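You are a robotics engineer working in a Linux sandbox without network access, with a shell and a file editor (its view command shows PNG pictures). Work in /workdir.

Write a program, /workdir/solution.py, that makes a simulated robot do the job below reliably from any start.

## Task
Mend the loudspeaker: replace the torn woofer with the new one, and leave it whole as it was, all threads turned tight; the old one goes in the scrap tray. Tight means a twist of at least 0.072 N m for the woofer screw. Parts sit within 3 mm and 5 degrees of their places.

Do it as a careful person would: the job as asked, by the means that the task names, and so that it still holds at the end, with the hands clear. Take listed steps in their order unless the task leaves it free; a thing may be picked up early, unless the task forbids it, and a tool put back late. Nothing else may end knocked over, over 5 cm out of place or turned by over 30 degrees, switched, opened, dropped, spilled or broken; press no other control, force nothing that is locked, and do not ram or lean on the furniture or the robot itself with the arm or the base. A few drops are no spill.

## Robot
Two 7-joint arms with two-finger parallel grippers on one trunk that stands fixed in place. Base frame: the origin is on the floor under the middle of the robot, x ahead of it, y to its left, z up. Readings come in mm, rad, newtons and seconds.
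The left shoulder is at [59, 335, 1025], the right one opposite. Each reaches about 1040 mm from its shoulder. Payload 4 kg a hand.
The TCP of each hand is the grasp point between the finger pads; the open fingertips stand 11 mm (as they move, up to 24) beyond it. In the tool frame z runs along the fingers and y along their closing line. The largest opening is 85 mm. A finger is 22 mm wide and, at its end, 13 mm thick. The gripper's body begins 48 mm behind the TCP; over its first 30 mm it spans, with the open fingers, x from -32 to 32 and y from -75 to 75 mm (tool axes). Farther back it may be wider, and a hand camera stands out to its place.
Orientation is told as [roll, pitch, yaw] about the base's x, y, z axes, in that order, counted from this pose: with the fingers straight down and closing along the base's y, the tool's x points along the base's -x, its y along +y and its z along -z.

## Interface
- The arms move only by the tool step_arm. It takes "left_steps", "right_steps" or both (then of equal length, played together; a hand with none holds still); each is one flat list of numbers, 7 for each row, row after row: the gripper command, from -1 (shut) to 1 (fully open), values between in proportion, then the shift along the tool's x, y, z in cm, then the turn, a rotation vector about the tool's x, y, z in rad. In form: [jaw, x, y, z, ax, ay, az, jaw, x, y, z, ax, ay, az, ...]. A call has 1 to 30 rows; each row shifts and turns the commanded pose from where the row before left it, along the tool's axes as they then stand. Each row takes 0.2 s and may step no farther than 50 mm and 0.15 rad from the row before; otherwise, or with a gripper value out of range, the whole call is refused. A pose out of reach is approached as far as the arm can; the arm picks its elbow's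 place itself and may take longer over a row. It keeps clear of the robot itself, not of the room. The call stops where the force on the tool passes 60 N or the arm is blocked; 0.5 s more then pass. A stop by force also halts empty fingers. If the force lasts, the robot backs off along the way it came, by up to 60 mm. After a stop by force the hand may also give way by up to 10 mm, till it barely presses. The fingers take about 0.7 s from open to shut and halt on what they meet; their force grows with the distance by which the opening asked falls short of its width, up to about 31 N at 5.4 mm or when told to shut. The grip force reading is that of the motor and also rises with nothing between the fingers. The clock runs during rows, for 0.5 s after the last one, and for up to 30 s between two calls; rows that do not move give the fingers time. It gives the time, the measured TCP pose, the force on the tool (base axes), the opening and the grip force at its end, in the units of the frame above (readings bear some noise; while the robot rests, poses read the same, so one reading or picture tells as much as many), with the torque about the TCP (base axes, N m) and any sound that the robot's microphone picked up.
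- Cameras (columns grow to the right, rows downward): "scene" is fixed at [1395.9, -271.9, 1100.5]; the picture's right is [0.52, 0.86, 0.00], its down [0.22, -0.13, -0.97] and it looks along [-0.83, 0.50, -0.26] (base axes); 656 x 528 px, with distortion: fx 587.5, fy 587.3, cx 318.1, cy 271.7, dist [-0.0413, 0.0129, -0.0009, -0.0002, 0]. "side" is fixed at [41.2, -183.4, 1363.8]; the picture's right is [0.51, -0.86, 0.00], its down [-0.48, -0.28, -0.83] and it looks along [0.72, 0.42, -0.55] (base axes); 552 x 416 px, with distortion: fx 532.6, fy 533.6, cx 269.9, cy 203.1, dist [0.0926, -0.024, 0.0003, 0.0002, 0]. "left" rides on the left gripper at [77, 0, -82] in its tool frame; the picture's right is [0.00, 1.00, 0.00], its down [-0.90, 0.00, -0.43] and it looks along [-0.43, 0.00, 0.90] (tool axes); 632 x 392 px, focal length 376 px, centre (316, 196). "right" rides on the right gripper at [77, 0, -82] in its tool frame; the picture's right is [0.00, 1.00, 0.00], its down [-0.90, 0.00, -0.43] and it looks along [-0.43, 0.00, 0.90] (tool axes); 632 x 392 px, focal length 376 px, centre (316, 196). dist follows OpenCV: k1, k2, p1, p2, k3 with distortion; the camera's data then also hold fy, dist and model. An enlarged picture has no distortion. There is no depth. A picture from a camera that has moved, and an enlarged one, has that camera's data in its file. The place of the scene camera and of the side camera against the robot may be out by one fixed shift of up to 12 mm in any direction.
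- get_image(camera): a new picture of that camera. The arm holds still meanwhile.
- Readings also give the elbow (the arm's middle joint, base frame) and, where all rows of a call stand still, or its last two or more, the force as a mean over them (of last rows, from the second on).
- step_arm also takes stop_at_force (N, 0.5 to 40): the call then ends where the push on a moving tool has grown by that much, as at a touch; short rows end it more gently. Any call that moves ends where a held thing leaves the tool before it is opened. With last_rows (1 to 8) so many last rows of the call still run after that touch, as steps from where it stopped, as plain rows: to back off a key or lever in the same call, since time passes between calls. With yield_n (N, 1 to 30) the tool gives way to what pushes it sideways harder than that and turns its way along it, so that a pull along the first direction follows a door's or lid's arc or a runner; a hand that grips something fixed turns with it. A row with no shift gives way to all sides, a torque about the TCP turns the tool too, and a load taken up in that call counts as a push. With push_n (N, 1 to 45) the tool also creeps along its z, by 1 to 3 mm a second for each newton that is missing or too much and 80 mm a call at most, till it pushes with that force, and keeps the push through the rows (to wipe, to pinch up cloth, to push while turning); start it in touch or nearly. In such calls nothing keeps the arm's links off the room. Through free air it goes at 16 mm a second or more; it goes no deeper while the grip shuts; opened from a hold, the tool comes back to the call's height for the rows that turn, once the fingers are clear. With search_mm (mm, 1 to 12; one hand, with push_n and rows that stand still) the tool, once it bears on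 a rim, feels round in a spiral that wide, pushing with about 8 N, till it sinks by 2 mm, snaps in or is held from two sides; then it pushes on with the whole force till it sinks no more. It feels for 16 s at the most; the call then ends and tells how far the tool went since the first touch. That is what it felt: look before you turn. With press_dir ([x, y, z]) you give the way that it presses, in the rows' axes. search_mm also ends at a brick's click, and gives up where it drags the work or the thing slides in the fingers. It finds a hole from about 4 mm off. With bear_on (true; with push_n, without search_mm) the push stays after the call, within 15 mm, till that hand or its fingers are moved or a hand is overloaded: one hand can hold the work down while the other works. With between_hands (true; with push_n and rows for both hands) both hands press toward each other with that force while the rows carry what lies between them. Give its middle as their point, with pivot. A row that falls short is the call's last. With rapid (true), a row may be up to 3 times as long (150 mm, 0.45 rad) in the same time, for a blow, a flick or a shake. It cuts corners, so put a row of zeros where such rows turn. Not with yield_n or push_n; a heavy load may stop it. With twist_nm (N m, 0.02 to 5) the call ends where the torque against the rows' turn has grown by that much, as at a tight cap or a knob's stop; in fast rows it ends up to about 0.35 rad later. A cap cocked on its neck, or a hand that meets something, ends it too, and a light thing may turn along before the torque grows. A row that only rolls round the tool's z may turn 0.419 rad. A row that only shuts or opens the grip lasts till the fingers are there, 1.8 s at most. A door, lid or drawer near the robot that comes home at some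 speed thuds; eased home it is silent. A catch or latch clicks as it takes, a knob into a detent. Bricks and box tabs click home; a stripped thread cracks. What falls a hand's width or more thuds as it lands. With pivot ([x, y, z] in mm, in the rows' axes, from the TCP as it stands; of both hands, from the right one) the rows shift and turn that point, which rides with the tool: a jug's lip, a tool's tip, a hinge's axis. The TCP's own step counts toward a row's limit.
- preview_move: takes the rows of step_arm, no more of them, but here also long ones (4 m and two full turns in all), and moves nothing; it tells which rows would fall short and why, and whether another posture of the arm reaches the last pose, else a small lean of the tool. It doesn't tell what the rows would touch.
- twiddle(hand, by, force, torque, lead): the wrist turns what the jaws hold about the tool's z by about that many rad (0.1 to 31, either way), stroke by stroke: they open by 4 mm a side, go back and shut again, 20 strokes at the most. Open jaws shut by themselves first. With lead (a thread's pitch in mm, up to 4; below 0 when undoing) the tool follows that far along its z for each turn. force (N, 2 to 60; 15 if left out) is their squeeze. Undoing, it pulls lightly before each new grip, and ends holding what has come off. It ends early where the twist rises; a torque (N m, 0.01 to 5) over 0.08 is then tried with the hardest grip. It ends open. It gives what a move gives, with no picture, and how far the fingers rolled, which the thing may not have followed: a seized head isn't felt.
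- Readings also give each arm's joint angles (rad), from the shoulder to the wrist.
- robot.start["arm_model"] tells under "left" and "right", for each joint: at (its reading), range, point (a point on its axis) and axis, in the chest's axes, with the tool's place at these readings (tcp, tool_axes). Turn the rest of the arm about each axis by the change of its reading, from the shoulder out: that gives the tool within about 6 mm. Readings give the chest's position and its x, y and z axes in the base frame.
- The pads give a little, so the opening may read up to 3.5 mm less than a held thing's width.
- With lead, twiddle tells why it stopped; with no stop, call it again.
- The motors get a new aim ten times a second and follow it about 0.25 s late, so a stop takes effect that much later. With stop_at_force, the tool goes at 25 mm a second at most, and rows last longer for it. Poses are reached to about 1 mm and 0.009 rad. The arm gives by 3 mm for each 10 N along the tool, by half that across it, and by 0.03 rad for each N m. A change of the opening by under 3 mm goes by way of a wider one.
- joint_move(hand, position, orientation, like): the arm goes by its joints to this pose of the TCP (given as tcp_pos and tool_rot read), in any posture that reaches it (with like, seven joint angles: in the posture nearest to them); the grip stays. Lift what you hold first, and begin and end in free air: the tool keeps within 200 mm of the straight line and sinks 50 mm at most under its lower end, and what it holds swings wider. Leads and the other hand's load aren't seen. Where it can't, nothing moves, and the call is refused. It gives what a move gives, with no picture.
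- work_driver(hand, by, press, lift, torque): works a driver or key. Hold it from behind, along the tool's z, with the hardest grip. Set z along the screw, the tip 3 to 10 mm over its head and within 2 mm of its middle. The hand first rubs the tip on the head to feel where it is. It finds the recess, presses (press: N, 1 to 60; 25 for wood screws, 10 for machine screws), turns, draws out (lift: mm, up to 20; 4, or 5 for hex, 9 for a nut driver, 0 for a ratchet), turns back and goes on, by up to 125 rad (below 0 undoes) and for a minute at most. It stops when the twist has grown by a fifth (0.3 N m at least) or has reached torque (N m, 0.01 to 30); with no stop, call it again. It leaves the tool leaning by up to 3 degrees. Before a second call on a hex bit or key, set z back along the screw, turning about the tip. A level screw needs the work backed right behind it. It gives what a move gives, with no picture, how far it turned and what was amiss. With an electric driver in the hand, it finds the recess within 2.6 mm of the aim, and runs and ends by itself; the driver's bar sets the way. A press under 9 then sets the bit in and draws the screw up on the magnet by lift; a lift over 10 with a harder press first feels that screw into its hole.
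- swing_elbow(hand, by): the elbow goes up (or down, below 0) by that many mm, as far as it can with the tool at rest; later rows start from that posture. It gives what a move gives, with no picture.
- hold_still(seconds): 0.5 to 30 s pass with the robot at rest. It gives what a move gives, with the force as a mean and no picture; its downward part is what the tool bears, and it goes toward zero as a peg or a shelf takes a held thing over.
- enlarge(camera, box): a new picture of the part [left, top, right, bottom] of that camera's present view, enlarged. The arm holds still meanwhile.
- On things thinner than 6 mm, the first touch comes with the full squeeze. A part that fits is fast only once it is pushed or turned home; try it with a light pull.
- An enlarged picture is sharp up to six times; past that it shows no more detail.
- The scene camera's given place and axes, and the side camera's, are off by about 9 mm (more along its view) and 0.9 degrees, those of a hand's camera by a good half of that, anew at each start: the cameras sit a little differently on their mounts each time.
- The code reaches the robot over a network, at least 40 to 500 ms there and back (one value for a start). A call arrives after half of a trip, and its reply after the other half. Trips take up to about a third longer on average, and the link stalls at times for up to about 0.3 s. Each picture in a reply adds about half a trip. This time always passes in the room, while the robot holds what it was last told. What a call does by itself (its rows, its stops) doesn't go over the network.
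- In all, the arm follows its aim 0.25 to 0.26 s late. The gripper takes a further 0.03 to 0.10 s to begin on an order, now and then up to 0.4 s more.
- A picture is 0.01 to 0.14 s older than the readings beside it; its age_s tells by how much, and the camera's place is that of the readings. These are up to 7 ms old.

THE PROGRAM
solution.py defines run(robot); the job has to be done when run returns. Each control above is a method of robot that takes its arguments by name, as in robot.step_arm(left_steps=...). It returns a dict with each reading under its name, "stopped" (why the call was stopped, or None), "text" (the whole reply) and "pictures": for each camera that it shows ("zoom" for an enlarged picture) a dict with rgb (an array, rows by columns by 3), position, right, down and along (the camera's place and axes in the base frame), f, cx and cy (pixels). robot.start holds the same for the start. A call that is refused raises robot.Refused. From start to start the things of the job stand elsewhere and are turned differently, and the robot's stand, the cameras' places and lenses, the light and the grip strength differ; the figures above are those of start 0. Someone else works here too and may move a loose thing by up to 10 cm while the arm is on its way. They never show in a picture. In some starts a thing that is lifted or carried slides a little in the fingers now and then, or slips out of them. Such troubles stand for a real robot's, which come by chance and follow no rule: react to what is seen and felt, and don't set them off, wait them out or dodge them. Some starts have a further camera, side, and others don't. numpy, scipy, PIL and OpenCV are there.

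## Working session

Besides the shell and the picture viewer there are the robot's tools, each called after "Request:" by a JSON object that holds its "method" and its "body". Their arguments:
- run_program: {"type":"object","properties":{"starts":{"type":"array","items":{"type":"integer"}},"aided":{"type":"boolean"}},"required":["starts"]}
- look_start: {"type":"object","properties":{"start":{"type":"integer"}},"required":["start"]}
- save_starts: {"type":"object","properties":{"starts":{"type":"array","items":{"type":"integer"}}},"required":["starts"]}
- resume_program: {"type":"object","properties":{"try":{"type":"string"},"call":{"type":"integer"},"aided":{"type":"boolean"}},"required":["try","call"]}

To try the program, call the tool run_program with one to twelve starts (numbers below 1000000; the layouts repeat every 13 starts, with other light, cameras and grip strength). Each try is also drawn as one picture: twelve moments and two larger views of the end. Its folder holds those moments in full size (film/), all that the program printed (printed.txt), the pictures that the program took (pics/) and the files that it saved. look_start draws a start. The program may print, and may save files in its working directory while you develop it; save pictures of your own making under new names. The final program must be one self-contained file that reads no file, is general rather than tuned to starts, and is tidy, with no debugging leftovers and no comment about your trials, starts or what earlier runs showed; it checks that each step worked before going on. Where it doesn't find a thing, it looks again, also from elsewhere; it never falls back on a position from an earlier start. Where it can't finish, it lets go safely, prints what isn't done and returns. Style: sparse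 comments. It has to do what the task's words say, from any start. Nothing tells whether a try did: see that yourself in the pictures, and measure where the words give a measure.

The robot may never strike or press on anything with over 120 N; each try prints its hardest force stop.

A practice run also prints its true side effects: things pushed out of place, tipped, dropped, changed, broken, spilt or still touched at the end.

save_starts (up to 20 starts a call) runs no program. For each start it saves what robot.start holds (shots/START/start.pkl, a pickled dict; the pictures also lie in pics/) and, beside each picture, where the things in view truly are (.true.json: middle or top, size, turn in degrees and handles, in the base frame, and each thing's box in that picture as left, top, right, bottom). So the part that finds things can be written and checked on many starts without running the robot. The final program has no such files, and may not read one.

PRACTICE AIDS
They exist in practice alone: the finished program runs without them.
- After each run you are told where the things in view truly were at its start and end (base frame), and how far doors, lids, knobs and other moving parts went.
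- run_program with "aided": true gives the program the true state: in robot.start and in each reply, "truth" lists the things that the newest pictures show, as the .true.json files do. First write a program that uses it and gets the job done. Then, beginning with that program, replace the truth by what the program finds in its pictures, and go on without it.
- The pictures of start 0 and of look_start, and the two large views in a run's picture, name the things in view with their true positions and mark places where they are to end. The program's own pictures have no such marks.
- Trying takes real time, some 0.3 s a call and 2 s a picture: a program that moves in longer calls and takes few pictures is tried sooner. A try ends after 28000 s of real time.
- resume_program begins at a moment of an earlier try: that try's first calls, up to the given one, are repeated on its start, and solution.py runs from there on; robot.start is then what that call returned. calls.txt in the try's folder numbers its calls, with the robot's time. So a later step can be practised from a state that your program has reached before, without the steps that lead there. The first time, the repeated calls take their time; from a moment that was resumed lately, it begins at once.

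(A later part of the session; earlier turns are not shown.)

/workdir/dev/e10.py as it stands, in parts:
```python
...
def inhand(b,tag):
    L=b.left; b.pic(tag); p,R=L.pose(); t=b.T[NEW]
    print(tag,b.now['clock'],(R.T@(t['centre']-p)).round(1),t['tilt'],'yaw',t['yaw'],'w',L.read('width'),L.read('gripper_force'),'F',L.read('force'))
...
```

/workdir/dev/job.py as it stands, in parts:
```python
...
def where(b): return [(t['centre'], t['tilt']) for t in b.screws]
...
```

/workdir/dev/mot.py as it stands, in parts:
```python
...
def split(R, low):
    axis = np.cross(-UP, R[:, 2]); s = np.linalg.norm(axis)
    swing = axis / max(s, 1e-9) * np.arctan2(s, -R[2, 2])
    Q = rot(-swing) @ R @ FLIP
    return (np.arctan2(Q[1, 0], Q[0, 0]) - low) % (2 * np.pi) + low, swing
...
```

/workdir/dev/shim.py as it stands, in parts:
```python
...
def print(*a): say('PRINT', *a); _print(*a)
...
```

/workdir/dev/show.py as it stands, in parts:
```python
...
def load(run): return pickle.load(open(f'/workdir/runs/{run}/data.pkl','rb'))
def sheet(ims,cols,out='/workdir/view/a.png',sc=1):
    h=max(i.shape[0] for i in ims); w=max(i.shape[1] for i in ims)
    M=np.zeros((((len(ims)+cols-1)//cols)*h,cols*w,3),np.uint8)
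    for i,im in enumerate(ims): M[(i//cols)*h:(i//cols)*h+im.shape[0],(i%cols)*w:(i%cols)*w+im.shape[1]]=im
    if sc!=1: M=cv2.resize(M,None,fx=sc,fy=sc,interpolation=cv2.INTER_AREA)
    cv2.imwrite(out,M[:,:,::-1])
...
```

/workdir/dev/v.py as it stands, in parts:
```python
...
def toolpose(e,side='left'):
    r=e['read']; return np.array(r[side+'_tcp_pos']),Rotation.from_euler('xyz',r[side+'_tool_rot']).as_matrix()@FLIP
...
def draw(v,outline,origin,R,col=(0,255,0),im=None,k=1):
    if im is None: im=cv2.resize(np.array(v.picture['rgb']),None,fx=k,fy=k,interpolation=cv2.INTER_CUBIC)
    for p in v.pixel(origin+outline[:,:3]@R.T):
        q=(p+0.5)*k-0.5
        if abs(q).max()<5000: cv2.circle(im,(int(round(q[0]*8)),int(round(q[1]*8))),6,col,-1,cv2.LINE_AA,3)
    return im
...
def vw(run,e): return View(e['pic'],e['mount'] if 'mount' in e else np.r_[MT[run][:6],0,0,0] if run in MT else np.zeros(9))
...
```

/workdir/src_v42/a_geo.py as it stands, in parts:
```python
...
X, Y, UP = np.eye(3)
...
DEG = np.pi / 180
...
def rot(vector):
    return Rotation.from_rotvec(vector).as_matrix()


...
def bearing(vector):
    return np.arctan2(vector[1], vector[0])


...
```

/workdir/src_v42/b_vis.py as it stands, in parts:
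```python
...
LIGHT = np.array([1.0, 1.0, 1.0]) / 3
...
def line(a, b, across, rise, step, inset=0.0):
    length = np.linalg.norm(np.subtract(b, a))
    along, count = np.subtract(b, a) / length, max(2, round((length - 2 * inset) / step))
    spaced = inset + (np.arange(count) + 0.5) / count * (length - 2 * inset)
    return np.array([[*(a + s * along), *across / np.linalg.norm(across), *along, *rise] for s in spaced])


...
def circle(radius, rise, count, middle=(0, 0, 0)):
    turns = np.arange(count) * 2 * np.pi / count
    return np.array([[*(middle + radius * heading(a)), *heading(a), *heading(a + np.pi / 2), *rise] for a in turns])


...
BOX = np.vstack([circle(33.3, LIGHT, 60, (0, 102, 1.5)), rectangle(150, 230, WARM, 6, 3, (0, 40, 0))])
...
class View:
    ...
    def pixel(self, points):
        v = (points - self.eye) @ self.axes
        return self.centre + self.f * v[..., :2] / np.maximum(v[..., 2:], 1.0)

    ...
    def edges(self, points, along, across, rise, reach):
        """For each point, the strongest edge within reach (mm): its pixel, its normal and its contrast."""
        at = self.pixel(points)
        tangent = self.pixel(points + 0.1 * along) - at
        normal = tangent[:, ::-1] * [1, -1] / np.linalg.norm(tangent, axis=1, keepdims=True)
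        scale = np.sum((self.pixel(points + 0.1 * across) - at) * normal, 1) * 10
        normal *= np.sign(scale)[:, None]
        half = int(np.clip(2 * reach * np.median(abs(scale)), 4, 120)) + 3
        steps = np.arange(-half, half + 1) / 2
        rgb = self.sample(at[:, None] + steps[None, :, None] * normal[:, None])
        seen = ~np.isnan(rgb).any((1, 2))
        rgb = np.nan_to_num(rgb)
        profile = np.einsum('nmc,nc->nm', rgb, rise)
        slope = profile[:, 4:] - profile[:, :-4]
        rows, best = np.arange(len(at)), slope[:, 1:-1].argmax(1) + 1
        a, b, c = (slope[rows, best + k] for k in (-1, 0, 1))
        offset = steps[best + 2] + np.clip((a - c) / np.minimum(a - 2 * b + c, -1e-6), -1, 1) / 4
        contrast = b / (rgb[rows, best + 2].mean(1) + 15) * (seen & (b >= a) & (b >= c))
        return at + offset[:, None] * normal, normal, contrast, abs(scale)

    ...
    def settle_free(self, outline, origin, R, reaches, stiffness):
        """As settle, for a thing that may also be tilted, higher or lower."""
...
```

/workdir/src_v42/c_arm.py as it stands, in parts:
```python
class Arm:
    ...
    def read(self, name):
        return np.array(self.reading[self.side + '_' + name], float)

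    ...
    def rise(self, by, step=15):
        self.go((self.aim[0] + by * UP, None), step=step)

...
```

```bash
cd /workdir; cat dev/show.py; cat > /tmp/p.py <<'E'
exec(open('/workdir/dev/v.py').read())
L=load('043_start208'); ims=[]
for n in 197,199,201:
    e=[e for e in L if e['n']==n][0]; v=vw('',e)
    ims.append(draw(v,BOX,np.array([667.3,143.8,869.8]),rot(1.8*DEG*UP)))
L=load('043_start211')
for n in 164,175:
    e=[e for e in L if e['n']==n][0]; ims.append(e['pic']['rgb'])
e=[e for e in L if e['tag'].endswith('carry_screw/see_head')][-2]; ims.append(e['pic']['rgb'])
print([i.shape for i in ims])
sheet([cv2.resize(i,(632,392)) if i.shape[0]==392 and i.shape[1]==632 else cv2.copyMakeBorder(cv2.resize(i,(392,392)),0,0,0,240,0) for i in ims],3)
E
python /tmp/p.py
```

```text
import pickle,sys,cv2,numpy as np
def load(run): return pickle.load(open(f'/workdir/runs/{run}/data.pkl','rb'))
def sheet(ims,cols,out='/workdir/view/a.png',sc=1):
    h=max(i.shape[0] for i in ims); w=max(i.shape[1] for i in ims)
    M=np.zeros((((len(ims)+cols-1)//cols)*h,cols*w,3),np.uint8)
    for i,im in enumerate(ims): M[(i//cols)*h:(i//cols)*h+im.shape[0],(i%cols)*w:(i%cols)*w+im.shape[1]]=im
    if sc!=1: M=cv2.resize(M,None,fx=sc,fy=sc,interpolation=cv2.INTER_AREA)
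    cv2.imwrite(out,M[:,:,::-1])
if __name__=='__main__':
    ims=[]
    for run in sys.argv[1].split(','):
        L=load(run)
        for tag in sys.argv[2].split(','):
            ims+= [e['pic']['rgb'] for e in L if e['tag']==tag][:1]
    sheet(ims,int(sys.argv[3]),sc=float(sys.argv[4]) if len(sys.argv)>4 else 1)
[(392, 632, 3), (392, 632, 3), (392, 632, 3), (392, 632, 3), (392, 632, 3), (392, 632, 3)]
```

View /workdir/view/a.png

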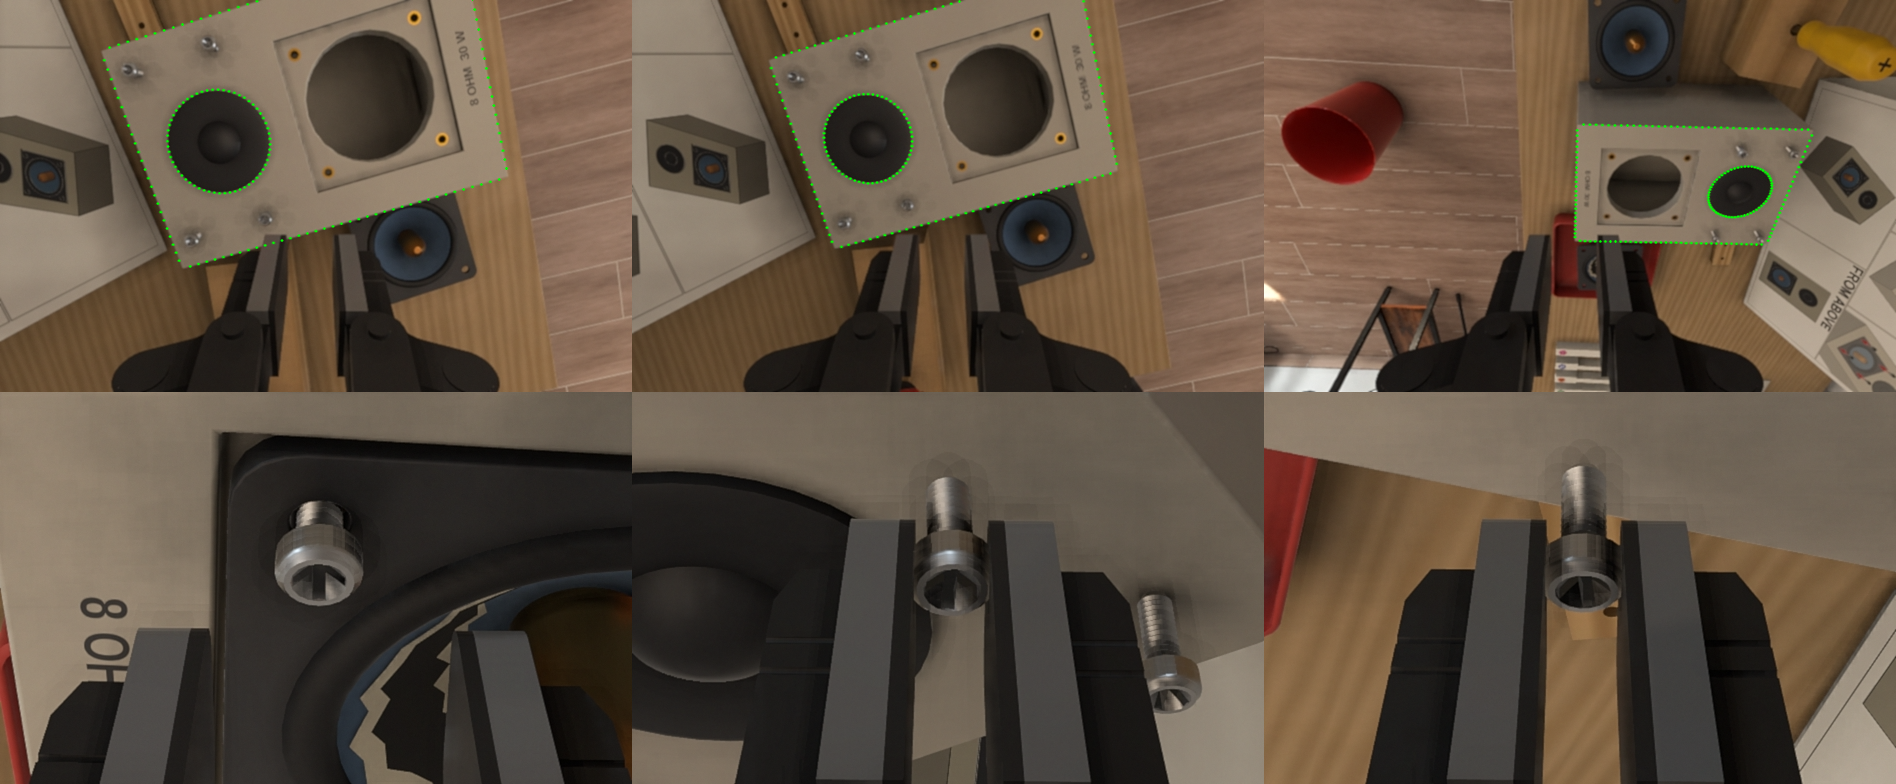

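```bash
cd /workdir; for f in runs/*/log.txt; do awk -v d=$f '/carry_screw\/see_head/{g=1; n=$1} /^# head/{if(g) print d, n, $0; g=0}' $f; done | grep -v "true None" | sed -E 's/ +/ /g; s/runs.//; s/.log.txt//' > /tmp/h.txt; wc -l /tmp/h.txt; sed -E 's/.*\]\), ([0-9]+),.*/\1/' /tmp/h.txt | sort -n | uniq -c | tr '\n' ';'; echo; grep -E "\]\), ([4-9]|[0-9][0-9])," /tmp/h.txt; cat > /tmp/p.py <<'E'
exec(open('/workdir/dev/v.py').read())
L=load('043_start208'); ims=[]
for n in 197,199,201:
    e=[e for e in L if e['n']==n][0]; v=vw('',e)
    o,R=np.array([667.3,143.8,869.8]),rot(1.8*DEG*UP); O=BOX
    P=o+O[:,:3]@R.T
    found,normal,con,sc=v.edges(P,O[:,6:9]@R.T,O[:,3:6]@R.T,O[:,9:],1.5)
    miss=np.sum((v.pixel(P)-found)*normal,1)
    print(n,'scale',np.median(sc)); print(np.round(con[60::3],2)); print(np.round(miss[60::3],1)); print(np.round(miss[:60:4],1))
E
python /tmp/p.py
```

```text
374 /tmp/h.txt
    108 0;     76 1;     12 2;      4 3;      1 4;      1 5;      1 6;      1 11;      1 024_start27 108 # head [ 0.27 -0.07] true (array([ 0.42, 0.42, -0.05]), 0);      1 024_start27 127 # head [-0.03 -0.04] true (array([0.39, 0.36, 0.46]), 0);      1 024_start27 145 # head [0.37 0.31] true (array([ 1.05, -0.34, 0.35]), 1);      1 024_start27 163 # head [0.37 0.31] true (array([-0.45, 0.25, 0.45]), 1);      1 024_start27 251 # head [0.57 0.31] true (array([-0.02, 0.61, 0.55]), 0);      1 024_start27 270 # head [ 0.49 -0.12] true (array([ 0.08, 0.08, -0.44]), 1);      1 024_start27 291 # head [-0.09 0.04] true (array([-0.1 , 0.13, 0.35]), 1);      1 024_start27 311 # head [ 0.14 -0.07] true (array([ 0.21, -0.53, -0.15]), 2);      1 024_start28 106 # head [0.3 0.05] true (array([ 0.16, -0.65, 0.02]), 0);      1 024_start28 123 # head [0.81 0.57] true (array([ 0.95, 0.91, -0.27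]), 0);      1 024_start28 140 # head [ 0.01 -0.28] true (array([-0.24, 0.2 , -0.37]), 0);      1 024_start28 157 # head [0.31 0.25] true (array([-0.33, -0.91, 0.24]), 5);      1 024_start28 251 # head [ 0.52 -0.05] true (array([-0.31, 0.12, 0.53]), 0);      1 024_start28 271 # head [ 0.48 -0.16] true (array([-0.15, 0.54, -0.17]), 1);      1 024_start28 292 # head [-0.12 -0.09] true (array([ 0.26, -0.31, -0.38]), 0);      1 024_start28 318 # head [-0. -0.15] true (array([-0.61, -0.02, -0.27]), 1);      1 024_start29 129 # head [-0.24 -0.18] true (array([-0.56, 0.32, -0.38]), 0);      1 024_start29 146 # head [1.31 0.48] true (array([ 0.42, -0.8 , 1.03]), 0);      1 024_start29 163 # head [-0.17 -0.27] true (array([-0.45, 0.03, -0.38]), 1);      1 024_start29 180 # head [0.29 0.91] true (array([-0.52, -1.24, 1.23]), 4);      1 024_start29 246 # head [0.73 0.33] true (array([ 0.39, 0.27, -0.28]), 1);      1 024_start29 263 # head [0.02 0.2 ] true (array([-0.49, 0.33, 0.53]), 0);      1 024_start29 280 # head [-0.34 0.09] true (array([ 0.26, -0.33, -0.48]), 0);      1 024_start29 300 # head [0.97 0.1 ] true (array([0.5 , 0.31, 0.43]), 1);      1 024_start30 136 # head [0.19 0.24] true (array([-0.37, -0.45, -0.52]), 0);      1 024_start30 166 # head [-0.24 0.28] true (array([-0.85, 0.13, 0.27]), 1);      1 024_start30 186 # head [-0.59 -0.09] true (array([-0.17, -0.23, -1.12]), 1);      1 024_start30 204 # head [0.38 0.36] true (array([-0.17, -0.05, 0.38]), 1);      1 024_start30 267 # head [0.05 0.12] true (array([-0.14, 0.03, -0.12]), 0);      1 024_start30 285 # head [0.62 0.23] true (array([-0.81, 0.55, -0.02]), 1);      1 024_start30 304 # head [0.03 0.4 ] true (array([ 0.26, 0.41, -0.43]), 1);      1 024_start30 322 # head [-0.06 0.29] true (array([ 0.26, -0.07, 0.08]),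 1);      1 024_start32 108 # head [-0.1 0.09] true (array([ 0.52, -0.23, -1.17]), 1);      1 024_start32 125 # head [-0.5 0.22] true (array([ 0.18, 0.44, -0.67]), 3);      1 024_start32 142 # head [-0.37 0.77] true (array([ 0.92, 0.56, -0.98]), 0);      1 024_start32 160 # head [-0.14 0.81] true (array([-0.07, 0. , -0.68]), 0);      1 024_start32 226 # head [-0.16 0.49] true (array([ 0.2 , -0.07, -1.07]), 1);      1 024_start32 245 # head [-0.15 0.56] true (array([ 0.43, -0.01, -0.97]), 1);      1 024_start32 263 # head [1.02 0.76] true (array([ 0.49, 0.44, -0.18]), 0);      1 024_start32 292 # head [0.38 0.61] true (array([ 0.09, 0.15, -0.67]), 1);      1 025_start29 105 # head [-0.26 0.05] true (array([-0.09, 0.21, -0.23]), 1);      1 025_start29 122 # head [ 0.34 -0.09] true (array([ 0.65, 0.47, -0.23]), 1);      1 025_start29 139 # head [-0.09 -0.21] true (array([ 0.64, 0.3 , -0.63]), 2);      1 025_start29 157 # head [0.13 0.23] true (array([0.23, 0.01, 0.07]), 0);      1 025_start33 116 # head [-0.28 -0.57] true (array([-0.46, 0.01, -0.55]), 0);      1 025_start33 134 # head [0.36 0.09] true (array([-0.4 , 0.34, -0.25]), 0);      1 025_start33 151 # head [-0.04 -0.02] true (array([-0.63, -0.11, -1.05]), 0);      1 025_start33 170 # head [-0.01 -0.54] true (array([-0.55, -0.2 , -0.45]), 0);      1 025_start34 109 # head [-0.15 0.11] true (array([0.41, 0.68, 0.08]), 1);      1 025_start34 127 # head [0.14 0.07] true (array([ 0.4 , -0.42, -0.01]), 0);      1 025_start34 146 # head [-0.9 -0.16] true (array([ 0.14, 0.39, -0.41]), 0);      1 025_start34 177 # head [0.86 0.9 ] true (array([0.3 , 0.51, 1.18]), 0);      1 025_start34 311 # head [-0.49 0.18] true (array([-0.32, 0.39, 0.39]), 1);      1 025_start34 330 # head [ 0.58 -0.03] true (array([ 0.79, 0.23, -0.61]),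 0);      1 025_start34 352 # head [1.44 0.01] true (array([ 1.08, -0.13, 0.58]), 0);      1 025_start34 371 # head [ 0.02 -0.14] true (array([ 0.05, -0.06, -0.11]), 0);      1 025_start35 102 # head [-0.16 -0.11] true (array([ 0.36, -0.26, -0.8 ]), 0);      1 025_start35 119 # head [ 0.35 -0.35] true (array([ 0.96, 0.19, -0.2 ]), 0);      1 025_start35 137 # head [0.34 0.19] true (array([-0.2 , -0.21, 0.2 ]), 1);      1 025_start35 155 # head [0.17 0.03] true (array([-0.24, 0.2 , -0.3 ]), 0);      1 025_start35 221 # head [-0.46 -0.01] true (array([ 0.03, -0.1 , -0.21]), 1);      1 025_start35 243 # head [-0.09 -0.07] true (array([ 0.01, 0.23, -0.5 ]), 1);      1 025_start35 261 # head [-0.53 -0.42] true (array([ 0.11, 0.04, -0.2 ]), 0);      1 025_start35 282 # head [0.06 0.09] true (array([ 0.5 , 0.64, -0.3 ]), 1);      1 025_start37 111 # head [0.22 0.35] true (array([-0.01, -0.52, -0.49]), 0);      1 025_start37 129 # head [0.67 0.12] true (array([ 0.65, 0.04, -0.59]), 3);      1 025_start37 148 # head [ 0.14 -0.22] true (array([-0.12, 0.38, -0.39]), 1);      1 025_start37 168 # head [0.39 0.14] true (array([-0.32, 0.39, 0.21]), 0);      1 025_start38 103 # head [0.28 0.45] true (array([0.1 , 0.05, 0.4 ]), 0);      1 025_start38 121 # head [ 0.02 -0.14] true (array([ 0.28, -0.66, 0.51]), 0);      1 025_start38 138 # head [-0.32 -0.33] true (array([-0.02, -0.01, -0.2 ]), 1);      1 025_start38 155 # head [-0.08 0.06] true (array([0.44, 0.6 , 0.3 ]), 0);      1 025_start44 119 # head [-0.7 -0.36] true (array([ 0.4 , -0.38, -0.74]), 1);      1 025_start44 139 # head [0.52 0.21] true (array([ 0.62, 0.02, -0.34]), 0);      1 025_start44 156 # head [-0.13 0.11] true (array([ 0.61, 0.61, -1.13]), 1);      1 025_start44 174 # head [-0.04 0.01] true (array([ 0.43, 0.67, -0.73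]), 1);      1 025_start44 243 # head [-0.18 0.41] true (array([-0.35, -0.57, -0.24]), 1);      1 025_start44 261 # head [-0.14 0.26] true (array([-0.11, -0.2 , -0.84]), 1);      1 025_start44 284 # head [-0.47 -0.05] true (array([-0.54, -0.01, -0.94]), 0);      1 025_start44 309 # head [-0.44 0.43] true (array([-0.18, 0.19, 0.07]), 0);      1 026_start46 102 # head [0.38 0.24] true (array([ 0.43, -0.02, 0.11]), 1);      1 026_start46 120 # head [-0.55 0.47] true (array([-0.21, 0.67, 0.01]), 1);      1 026_start46 138 # head [-0.33 -0.39] true (array([ 0.4 , 0.26, -0.49]), 0);      1 026_start46 156 # head [-0.03 -0.25] true (array([ 0.14, -0.04, 0.01]), 0);      1 026_start46 222 # head [-0.28 0.08] true (array([ 0.07, -0.35, -0.2 ]), 0);      1 026_start46 241 # head [ 0.1 -0.1] true (array([-0.18, 0.31, -0.39]), 0);      1 026_start46 261 # head [-0.08 0.04] true (array([-0.31, 0.46, 0.31]), 0);      1 026_start46 279 # head [ 0.88 -0.16] true (array([0.05, 0.15, 0.21]), 0);      1 026_start47 107 # head [-0.56 -0.48] true (array([ 0.13, -0.05, -0.46]), 0);      1 026_start47 126 # head [-0.85 -0.27] true (array([-0.5 , 0.08, 0.14]), 1);      1 026_start47 145 # head [1.23 0.58] true (array([ 1.13, -0.19, 0.64]), 0);      1 026_start47 165 # head [0.39 0.33] true (array([0.6 , 0.25, 0.44]), 1);      1 026_start47 231 # head [0.53 0.12] true (array([-0.17, -0.39, 0.44]), 0);      1 026_start47 253 # head [0.05 0.3 ] true (array([-1.13, -0.05, 0.24]), 1);      1 026_start47 273 # head [0.31 0.31] true (array([ 0.15, -0.3 , -0.36]), 0);      1 026_start47 295 # head [-0.66 0.67] true (array([-0.49, 0.67, 0.04]), 0);      1 026_start48 104 # head [0.2 0.05] true (array([-0.18, 0.02, -0.01]), 0);      1 026_start48 122 # head [0.28 0.05] true (array([-0.35, -0.32, 0.09]),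 2);      1 026_start48 140 # head [-0.23 -0.29] true (array([ 0.11, -0.16, -0.51]), 0);      1 026_start48 158 # head [-0.2 -0.01] true (array([-0.39, -0.05, 0.1 ]), 0);      1 026_start48 220 # head [0. 0.01] true (array([-0.18, 0.11, -0.61]), 1);      1 026_start48 241 # head [0.1 0.23] true (array([ 0.31, 0.49, -0.31]), 1);      1 026_start48 272 # head [0.18 0.45] true (array([ 0.09, 0.57, -0.11]), 0);      1 026_start48 291 # head [0.59 0.2 ] true (array([ 0.37, -0.1 , -0.51]), 1);      1 026_start49 108 # head [-0.09 -0.1 ] true (array([ 0.25, 0.61, -0.27]), 0);      1 026_start49 144 # head [-0.55 0.04] true (array([-0.5 , -0.46, -0.27]), 0);      1 026_start49 162 # head [-0.13 -0.29] true (array([0.58, 0.1 , 0.23]), 1);      1 026_start49 182 # head [ 0.37 -0.06] true (array([-0.28, -1.05, 0.63]), 1);      1 026_start49 250 # head [ 0.58 -0.18] true (array([ 0.19, -0.01, -0.17]), 1);      1 026_start49 270 # head [ 0.53 -0.42] true (array([0.65, 0.44, 0.43]), 1);      1 026_start49 291 # head [-0.15 -0.06] true (array([ 0.36, -0.18, 0.33]), 0);      1 026_start49 313 # head [-0.19 -0.19] true (array([-0.2 , -0.26, 0.03]), 0);      1 026_start50 109 # head [-0.36 -0.19] true (array([ 0.22, 0.16, -0.48]), 0);      1 026_start50 128 # head [0.88 0.11] true (array([ 0.61, 0.08, -0.57]), 1);      1 026_start50 148 # head [-0.54 -0.65] true (array([-0.34, -0.73, -0.47]), 0);      1 026_start50 168 # head [-0.74 -1.16] true (array([-0.17, -0.98, -0.67]), 0);      1 026_start51 176 # head [ 0.27 -0.04] true (array([0.13, 0.8 , 0.11]), 1);      1 026_start51 196 # head [2.15 0.86] true (array([1.61, 0.19, 1.31]), 3);      1 026_start51 214 # head [ 0.01 -0.27] true (array([-0.05, 0.34, 0.11]), 0);      1 026_start51 232 # head [0.46 0.27] true (array([ 0.5 , 0.92, -0.29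]), 0);      1 026_start51 299 # head [-0.45 -0.13] true (array([-0.44, -0.11, -0.18]), 1);      1 026_start51 320 # head [-0.23 -0.13] true (array([ 0.18, 0.15, -0.5 ]), 0);      1 026_start51 338 # head [-0.21 -0.16] true (array([ 0.11, -0.23, 0.11]), 1);      1 026_start51 362 # head [-0.88 -0.56] true (array([ 0.06, -0.51, -0.3 ]), 0);      1 026_start52 105 # head [0.09 0.5 ] true (array([-0.49, 0.03, 0.73]), 0);      1 026_start52 123 # head [ 0.16 -0.25] true (array([-0.41, -0.6 , 0.93]), 0);      1 026_start52 143 # head [0.27 0.03] true (array([-0.02, 0.14, 0.63]), 0);      1 026_start52 161 # head [-0. 0.05] true (array([0.26, 0.17, 0.73]), 1);      1 026_start52 228 # head [-0.02 0.19] true (array([-0.44, -0.07, 0.73]), 1);      1 026_start52 249 # head [0.33 0.04] true (array([-0.44, -0.12, 0.33]), 0);      1 026_start52 267 # head [0.38 0.39] true (array([-0.48, 0.16, 0.33]), 0);      1 026_start52 286 # head [0.89 0.28] true (array([-0.5 , 0.34, 0.83]), 0);      1 026_start53 116 # head [ 0.02 -0.56] true (array([ 0.42, -0.52, -0.79]), 1);      1 026_start53 138 # head [0.58 0.07] true (array([ 0.19, 0.04, -0.08]), 1);      1 026_start53 175 # head [0.31 0.11] true (array([ 0.35, -0.4 , -0.58]), 1);      1 026_start53 195 # head [ 0.51 -0.15] true (array([ 0.51, -0.17, 0.01]), 0);      1 026_start53 263 # head [ 0.02 -0.07] true (array([-0.12, -0.19, 0.02]), 0);      1 026_start53 292 # head [ 0.82 -0.14] true (array([-0.09, -0.11, -0.18]), 1);      1 026_start53 338 # head [-0.26 0.2 ] true (array([-0.09, 0.46, -0.49]), 0);      1 026_start53 361 # head [0.47 0.14] true (array([ 0.23, -0.39, 0.41]), 0);      1 026_start54 108 # head [-0.08 0. ] true (array([ 0.11, -0.13, -0.27]), 1);      1 026_start54 126 # head [ 0.42 -0. ] true (array([ 0.64, -0.47, 0.24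]), 1);      1 026_start54 144 # head [-0.35 -0.12] true (array([ 0.03, 0.59, -0.57]), 0);      1 026_start54 163 # head [0.16 0.45] true (array([0.67, 0.68, 0.22]), 0);      1 026_start54 224 # head [-0.11 -0.21] true (array([ 0. , -0.15, -0.58]), 1);      1 026_start54 242 # head [ 1.6 -0.53] true (array([ 0.67, -0.32, 0.32]), 1);      1 026_start55 161 # head [0.06 0.3 ] true (array([-0.21, 0.18, -0.58]), 2);      1 026_start55 179 # head [1.3 0.88] true (array([0.95, 0.14, 0.33]), 1);      1 026_start55 198 # head [0.48 0.23] true (array([ 0.49, -0.48, -0.18]), 0);      1 026_start55 216 # head [0.2 0.47] true (array([ 0.05, -0.53, -0.57]), 0);      1 026_start55 283 # head [0.36 0.39] true (array([ 0.26, -0.44, -0.37]), 1);      1 026_start55 303 # head [-0.2 0.25] true (array([-0.73, 0.11, 0.13]), 1);      1 026_start55 325 # head [1.3 0.6] true (array([-0.5 , 0.53, 1.03]), 1);      1 026_start55 346 # head [-0.44 0.17] true (array([-0.01, 0.05, -0.18]), 1);      1 026_start56 104 # head [0.35 0.26] true (array([0.63, 0.42, 0.01]), 1);      1 026_start56 122 # head [-0.23 -0.61] true (array([ 0.06, 0.1 , -0.48]), 1);      1 026_start56 140 # head [ 0.15 -0.44] true (array([-0.35, 0.28, -0.19]), 0);      1 026_start56 159 # head [ 0.09 -0.44] true (array([-0.09, -0.59, 0.12]), 0);      1 026_start56 227 # head [ 0.75 -0.4 ] true (array([-0.29, -0.03, 0.31]), 1);      1 026_start56 251 # head [ 1.07 -0.42] true (array([-0.06, 0.06, 1.41]), 0);      1 026_start56 273 # head [ 0.64 -0.23] true (array([ 0.34, -0.04, 0.11]), 0);      1 026_start56 294 # head [ 0.66 -0.22] true (array([ 0.5 , 0.27, -0.19]), 1);      1 026_start58 103 # head [0.07 0.19] true (array([-0.16, -0.29, -0.51]), 0);      1 026_start58 121 # head [-0.93 -0.36] true (array([-0.32, 0.4 , -0.22]), 0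);      1 026_start58 139 # head [ 0.41 -0.19] true (array([ 0.1 , -0.44, -0.11]), 0);      1 026_start58 159 # head [0.17 0.03] true (array([ 0.06, -0.31, -0.11]), 0);      1 026_start58 223 # head [0.29 0.14] true (array([-0.21, 0.57, -0.71]), 0);      1 026_start58 251 # head [-0. 0.21] true (array([-0.17, 0.59, -0.31]), 1);      1 026_start58 272 # head [ 0.15 -0.26] true (array([-0.47, -0.67, -0.11]), 1);      1 026_start58 291 # head [-1.5 -0.06] true (array([ 0.1 , 0.47, -0.82]), 1);
040_start202 139 # head [-0.31 0.98] true (array([-0.3 , -0.39, -0.57]), 4, -121.0)
043_start209 142 # head [ 0.5 -0.79] true (array([-0.48, -0.65, -0.02]), 6, 168.0)
043_start210 142 # head [0.87 0.21] true (array([ 0.17, -0.18, 0.52]), 5, -18.0)
043_start211 175 # head None true (array([-0.27, -0.88, 1.51]), 11, -45.0)
197 scale 1.5396963844140565
[ 0.07  0.07  0.05  0.02  0.04  0.03  0.02  0.05  0.06  0.   -0.03 -0.    0.    0.07  0.   -0.   -0.   -0.   -0.    0.1   0.1   0.1   0.09  0.1   0.09  0.09  0.1   0.    0.    0.    0.    0.    0.
  0.    0.    0.    0.08  0.08  0.07  0.12  0.07]
[-0.4 -0.4 -0.6 -1.1 -1.8 -2.  -0.4  0.4 -1.1 -2.3 -1.8 -2.3 -2.3 -1.4 -2.2  2.2  2.2  2.3  2.2 -0.3 -0.1 -0.4 -0.8 -0.3 -0.2  0.  -0.   2.   2.   2.   2.   2.   2.   2.   2.   0.7 -0.4 -0.1 -0.1
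  0.1 -0.3]
[0.7 0.6 0.5 0.2 0.5 0.4 0.5 0.5 0.8 0.8 0.6 0.6 0.8 0.9 1.1]
199 scale 1.3249900701698927
[ 0.08  0.07  0.06  0.03  0.03  0.03  0.04  0.05  0.03  0.   -0.    0.03  0.    0.06 -0.   -0.   -0.   -0.   -0.    0.09  0.1   0.1   0.09  0.09  0.1   0.09  0.08  0.    0.    0.    0.    0.    0.
  0.    0.06  0.06  0.07  0.08  0.08  0.15  0.04]
[-0.6 -0.9 -1.2 -1.2 -0.7 -1.4 -1.1 -0.6 -1.7 -2.2 -2.2 -2.1 -2.3 -1.7 -2.2 -2.3  2.2 -2.3  2.2 -0.   0.1 -0.1  0.2  0.4  0.4  0.3  0.4  0.2  2.   2.   2.   2.   2.  -0.6 -0.6 -0.4 -0.4 -0.1 -0.8
 -0.6 -0.5]
[0.7 0.7 0.4 0.4 0.4 0.4 0.1 0.6 0.8 0.9 0.7 1.  0.9 1.1 1. ]
201 scale 0.8663361115731967
[ 0.    0.   -0.   -0.   -0.   -0.   -0.   -0.   -0.   -0.   -0.   -0.   -0.   -0.   -0.   -0.   -0.   -0.   -0.   -0.   -0.    0.07  0.07  0.07  0.09  0.1   0.06  0.18  0.19 -0.    0.   -0.   -0.
  0.15  0.05  0.09  0.11  0.08  0.13  0.09  0.09]
[ 2.2 -2.3  2.2 -2.3 -2.2 -2.2  2.3 -2.3  2.2 -2.3  2.2  2.3 -2.2  2.2  2.2 -2.3 -2.3 -2.3 -2.2 -2.3 -2.3 -0.7 -1.  -1.8 -0.6 -0.3 -2.  -0.9 -1.3  2.3 -1.8  2.3  2.3 -1.5 -1.  -0.2 -0.   0.1 -0.8
 -0.5  0.1]
[ 0.5  0.1  0.4  0.3  0.5  0.6  0.6  0.3 -0.3 -0.1 -0.1  0.3  0.9  0.7  0.5]
```

```bash
cd /workdir; cat > /tmp/p.py <<'E'
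exec(open('/workdir/dev/v.py').read())
import os
items=[]
for d in sorted(glob.glob('/workdir/runs/0*')):
    r=d.split('/')[-1]
    if int(r[:3])<24 or not os.path.exists(d+'/data.pkl'): continue
    try: L=load(r)
    except Exception as ex: continue
    for e in L:
        if isinstance(e,dict) and e['tag'].endswith('carry_screw/see_head') and e['truth']:
            p,R=toolpose(e); h=p+R@[4.5,0,17.5]
            S=[t for t in e['truth'] if t['name']=='woofer screw']
            if not S: continue
            t=min(S,key=lambda t:np.linalg.norm(t['centre']-h))
            items.append((r,e,t))
pickle.dump(items,open('/tmp/inhand.pkl','wb')); print(len(items), items[-1][2])
E
python /tmp/p.py; cat > /tmp/p.py <<'E'
exec(open('/workdir/dev/v.py').read())
I=pickle.load(open('/tmp/inhand.pkl','rb'))
sel=sorted(I,key=lambda i:-i[2]['tilt'])[:10]+I[5::17][:20]
ims=[]
for r,e,t in sel:
    im=e['pic']['rgb'][20:270,240:392].copy(); cv2.putText(im,'%s %d'%(r[-3:],t['tilt']),(2,15),0,0.5,(0,255,0),1); ims.append(im)
sheet(ims,10,sc=1.2)
E
python /tmp/p.py
```

```text
374 {'name': 'woofer screw', 'centre': [627.0, 187.0, 890.0], 'size': [9.0, 9.0, 16.0], 'yaw': -45.0, 'tilt': 11, 'foot_top_z': [881.0, 898.0]}
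```

View /workdir/view/a.png

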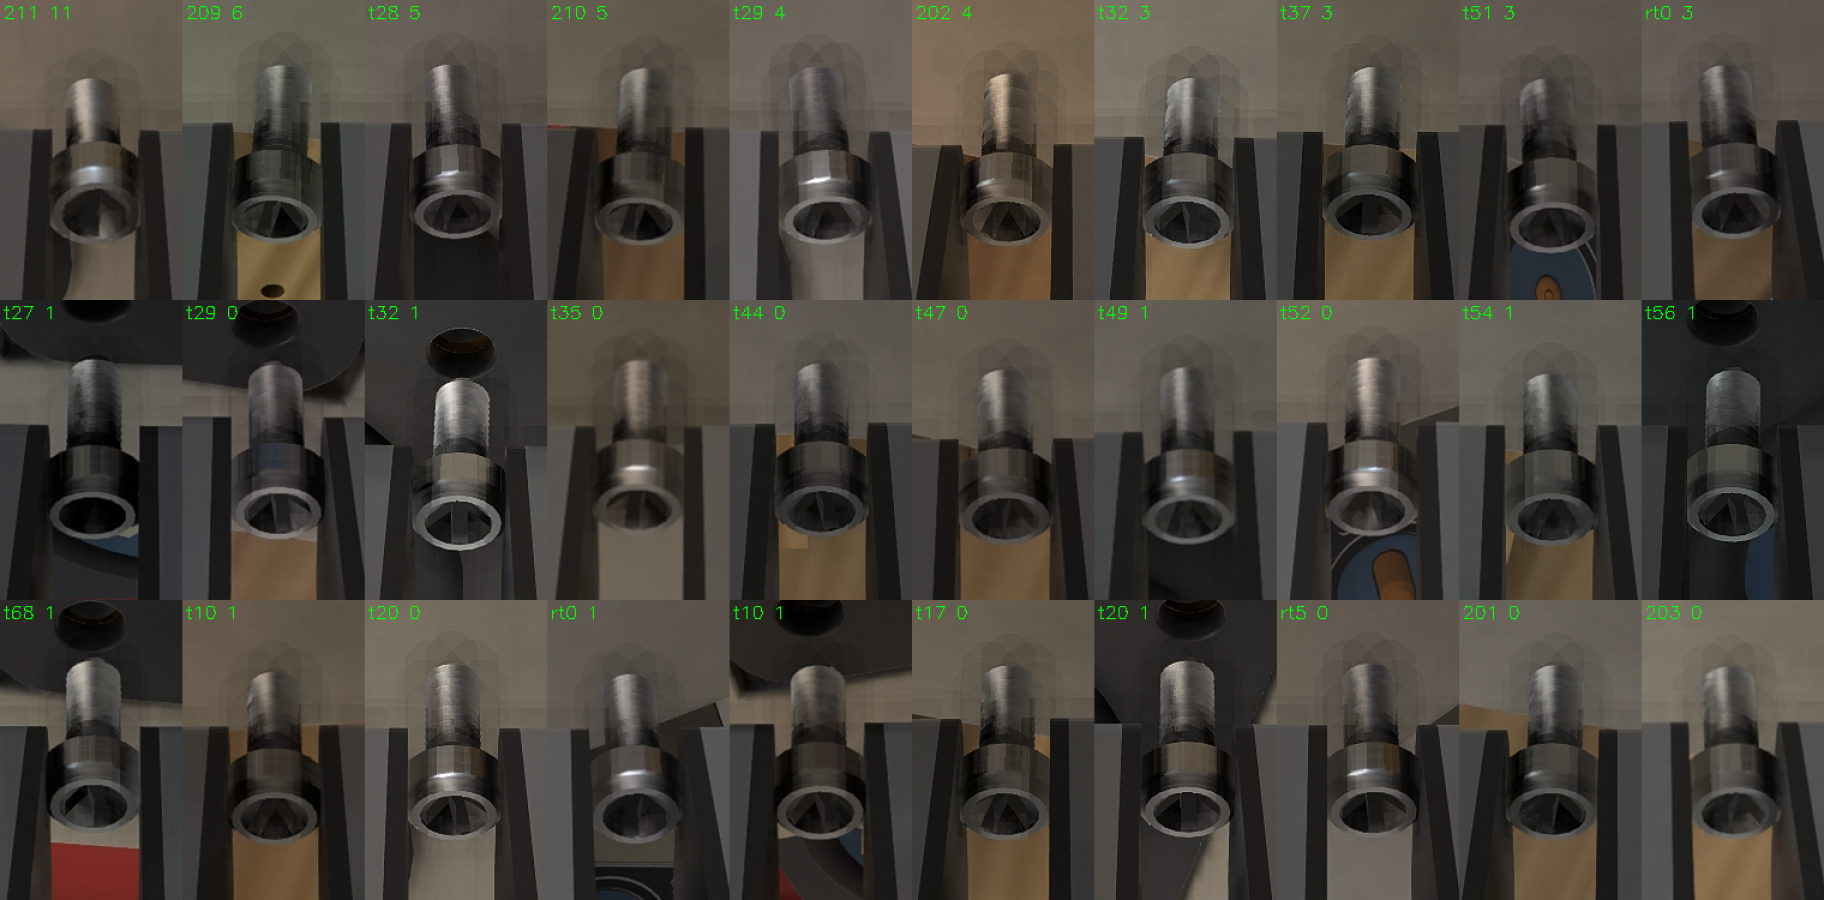

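```bash
cd /workdir; cat > /tmp/p.py <<'E'
exec(open('/workdir/dev/v.py').read())
import inspect
src=open('/workdir/src/b_vis.py').read().replace("""        profile = np.einsum('nmc,nc->nm', rgb, rise)
        slope = profile[:, 4:] - profile[:, :-4]
""","""        change = rgb[:, 4:] - rgb[:, :-4]
        slope = np.where(rise.any(1)[:, None], np.einsum('nmc,nc->nm', change, rise), abs(change).max(2))
""")
exec(src)
I=pickle.load(open('/tmp/inhand.pkl','rb'))
ANY=np.zeros(3)
def model(rs=2.5,zt=0.3,rt=2.4,ro=3.65):
    arc=circle(rt,ANY,36,(0,0,zt)); arc=arc[arc[:,0]>rt*0.45]
    sides=[line(rs*s*Y+1*UP,rs*s*Y+6*UP,s*Y,ANY,0.6) for s in (1,-1)]
    return np.vstack([circle(2.85,LIGHT,24,(0,0,16)),circle(ro,-LIGHT,24,(0,0,16)),arc]+sides)
SCREW=model()
def fit(e,M=SCREW):
    v=vw('',e); R=v.tool_axes; head=v.tcp+R@[4.5,0,17.5]
    R0=rot(bearing(v.eye-head)*UP); out=[]
    for ty in (0,-9,9):
      for s in (0,-1,1):
        Q=R0@rot(ty*DEG*Y)
        o,Q,sup=v.settle_free(M,head-2.5*UP+s*0.8*R0[:,0]-13.5*Q[:,2],Q,(0.9,0.5,0.25),0.3)
        out.append((sup,o,Q))
    sup,o,Q=max(out,key=lambda t:t[0])
    return v,sup,o,Q,R0.T@Q[:,2]/DEG,R0.T@(o+16*Q[:,2]-head),R0.T@(o+16*UP-head)
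if __name__=='__main__':
  sel=sorted(I,key=lambda i:-i[2]['tilt'])[:10]+I[5::17][:20]
  ims=[]
  for r,e,t in sel:
    v,sup,o,Q,tilt,dh,dt=fit(e)
    im=draw(v,SCREW,o,Q,k=1)[20:270,240:392].copy(); cv2.putText(im,'%d: %.0f %.0f s%.2f'%(t['tilt'],*tilt[:2],sup),(2,15),0,0.5,(0,255,0),1); cv2.putText(im,'%.1f %.1f %.1f'%tuple(dh),(2,30),0,0.5,(0,255,0),1); ims.append(im)
  sheet(ims,10,sc=1.2)
E
cp /tmp/p.py /tmp/sf.py; time python /tmp/p.py
```

```text
real	0m20.537s
user	0m20.003s
sys	0m0.437s
```

View /workdir/view/a.png

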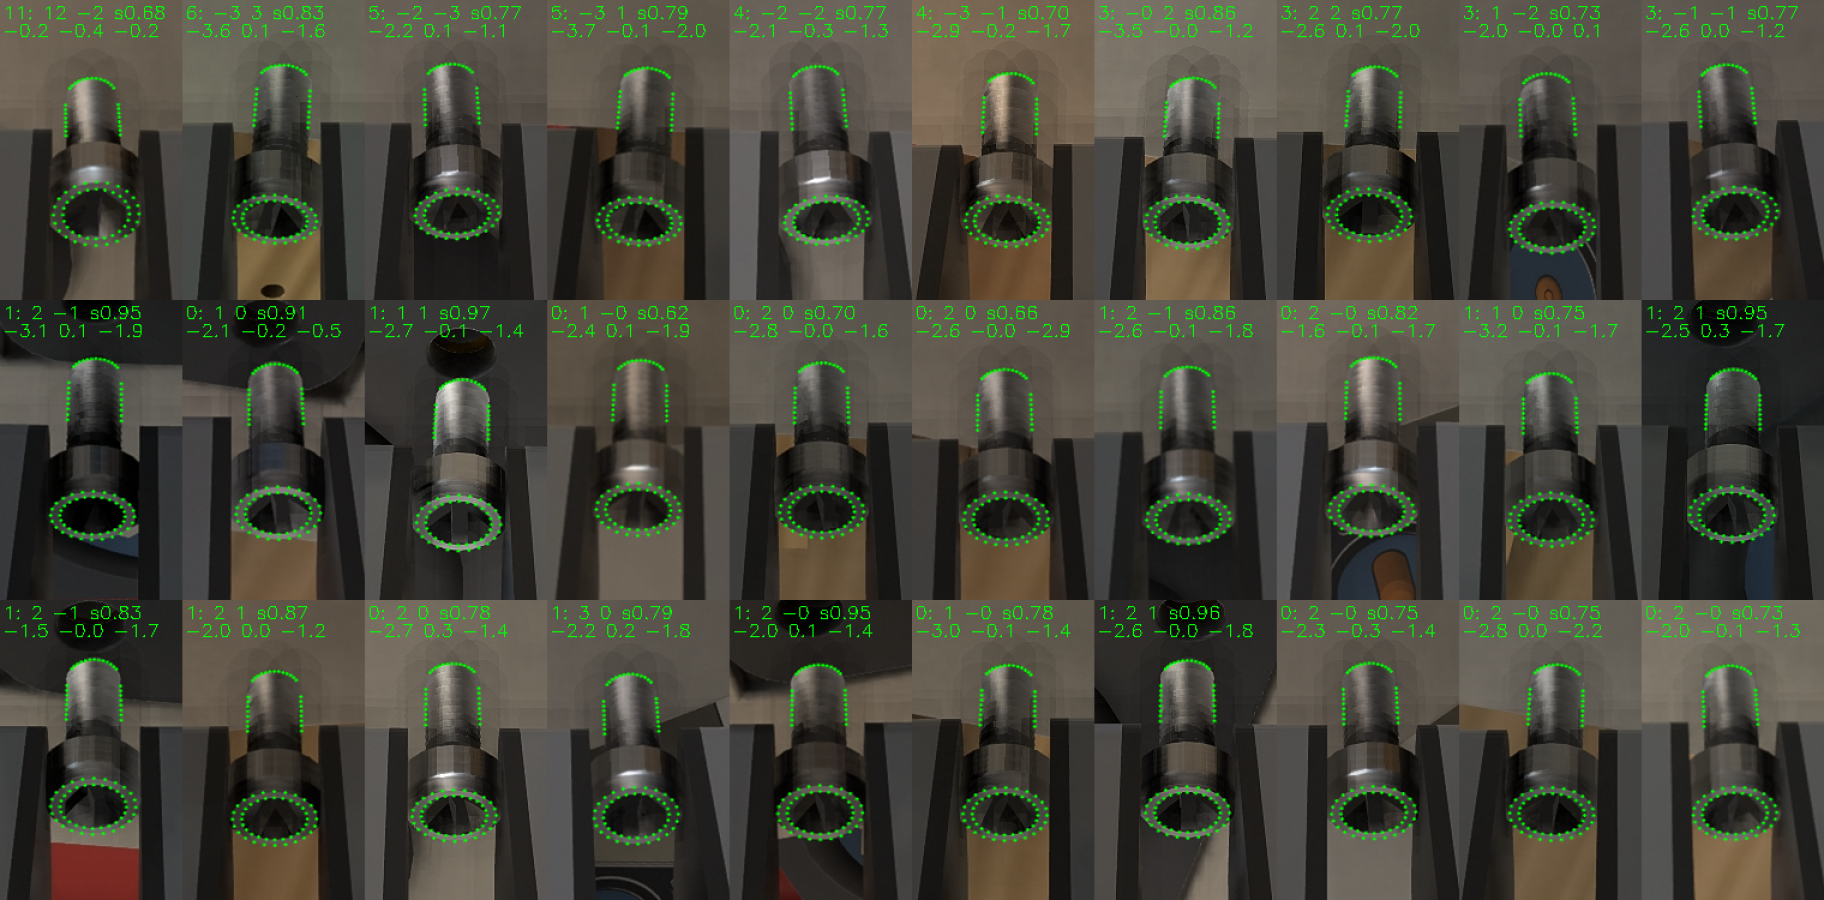

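```bash
cd /workdir; nproc; cat > /tmp/p2.py <<'E'
__name__='x'
exec(open('/tmp/sf.py').read())
from multiprocessing import Pool
def model2(rs,zt,rt,ri,ro):
    arc=circle(rt,ANY,36,(0,0,zt)); arc=arc[arc[:,0]>rt*0.45]
    sides=[line(rs*s*Y+1*UP,rs*s*Y+6*UP,s*Y,ANY,0.6) for s in (1,-1)]
    return np.vstack([circle(ri,LIGHT,24,(0,0,16)),circle(ro,-LIGHT,24,(0,0,16)),arc]+sides)
def one(a):
    k,par=a; r,e,t=I[k]; v,sup,o,Q,tilt,dh,dt=fit(e,model2(*par)); return [t['tilt'],sup,*tilt[:2],*dh]
__name__='__main__'
for par in (2.43,0.3,2.35,2.8,3.55),(2.43,0.5,2.35,2.85,3.55):
    with Pool(4) as p: A=np.array(p.map(one,[(k,par) for k in range(0,len(I),1 if par[1]==0.5 else 4)]))
    err=np.hypot(A[:,2],A[:,3])-A[:,0]
    print(par,'mean',A.mean(0),'sd',A.std(0),'sup min',np.sort(A[:,1])[:6],'err',np.sort(err)[[0,1,2,-4,-3,-2,-1]])
print(A[A[:,0]>3]); print(A[np.argsort(-abs(err))[:6]])
E
time python /tmp/p2.py
```

```text
2Traceback (most recent call last):
  File "/tmp/p2.py", line 12, in <module>
    with Pool(4) as p: A=np.array(p.map(one,[(k,par) for k in range(0,len(I),1 if par[1]==0.5 else 4)]))
                                  ~~~~~^^^^^^^^^^^^^^^^^^^^^^^^^^^^^^^^^^^^^^^^^^^^^^^^^^^^^^^^^^^^^^^^
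    return self._map_async(func, iterable, mapstar, chunksize).get()
           ~~~~~~~~~~~~~~~~~~~~~~~~~~~~~~~~~~~~~~~~~~~~~~~~~~~~~~~^^
    raise self._value
    put(task)
    ~~~^^^^^^
    self._send_bytes(_ForkingPickler.dumps(obj))
                     ~~~~~~~~~~~~~~~~~~~~~^^^^^
    cls(buf, protocol).dump(obj)
    ~~~~~~~~~~~~~~~~~~~~~~~^^^^^
_pickle.PicklingError: Can't pickle <function one at 0x7fb72969f4c0>: import of module 'x' failed

real	0m1.846s
user	0m1.496s
sys	0m0.532s
```

```bash
cd /workdir; python - <<'E'
s=open('/tmp/p2.py').read().replace("from multiprocessing import Pool","__name__='__main__'\nfrom multiprocessing import Pool").replace("Pool(4)","Pool(2)")
open('/tmp/p2.py','w').write(s)
E
time OMP_NUM_THREADS=1 python /tmp/p2.py
```

```text
(2.43, 0.3, 2.35, 2.8, 3.55) mean [ 0.64  0.81  2.18  0.05 -1.11 -0.01 -0.65] sd [1.   0.12 1.13 0.79 0.85 0.15 0.72] sup min [0.3  0.48 0.57 0.58 0.62 0.62] err [-2.54 -2.53 -1.92  2.75  2.81  2.88  8.69]
(2.43, 0.5, 2.35, 2.85, 3.55) mean [ 0.63  0.81  1.58 -0.01 -1.04 -0.01 -0.58] sd [0.99 0.11 1.51 0.75 0.74 0.15 0.67] sup min [0.31 0.42 0.44 0.44 0.45 0.47] err [-2.05 -1.97 -1.83  8.6   9.05  9.24 12.4 ]
[[ 5.    0.78 -1.82 -2.67 -0.91  0.08 -0.06]
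 [ 4.    0.77 -2.21 -2.41 -0.76 -0.27 -0.29]
 [ 4.    0.74 -2.49 -0.67 -1.38 -0.17 -0.42]
 [ 6.    0.82 -2.76  2.83 -2.18  0.08 -0.44]
 [ 5.    0.82 -2.69  1.39 -1.86 -0.05 -0.62]
 [11.    0.64 11.7  -1.8   1.22 -0.4   0.79]]
[[  1.     0.53 -13.39   0.67  -3.53  -0.13  -1.14]
 [  1.     0.47   9.92   2.54  -2.53   0.61  -1.93]
 [  0.     0.47   8.82   2.02  -1.16   0.41   0.03]
 [  0.     0.45   8.6    0.1   -0.19  -0.18   0.56]
 [  0.     0.44   8.14   2.62  -1.01   0.45   0.09]
 [  1.     0.48   8.74   0.1    0.18  -0.19   1.53]]
real	2m44.304s
user	5m16.886s
sys	0m2.458s
```

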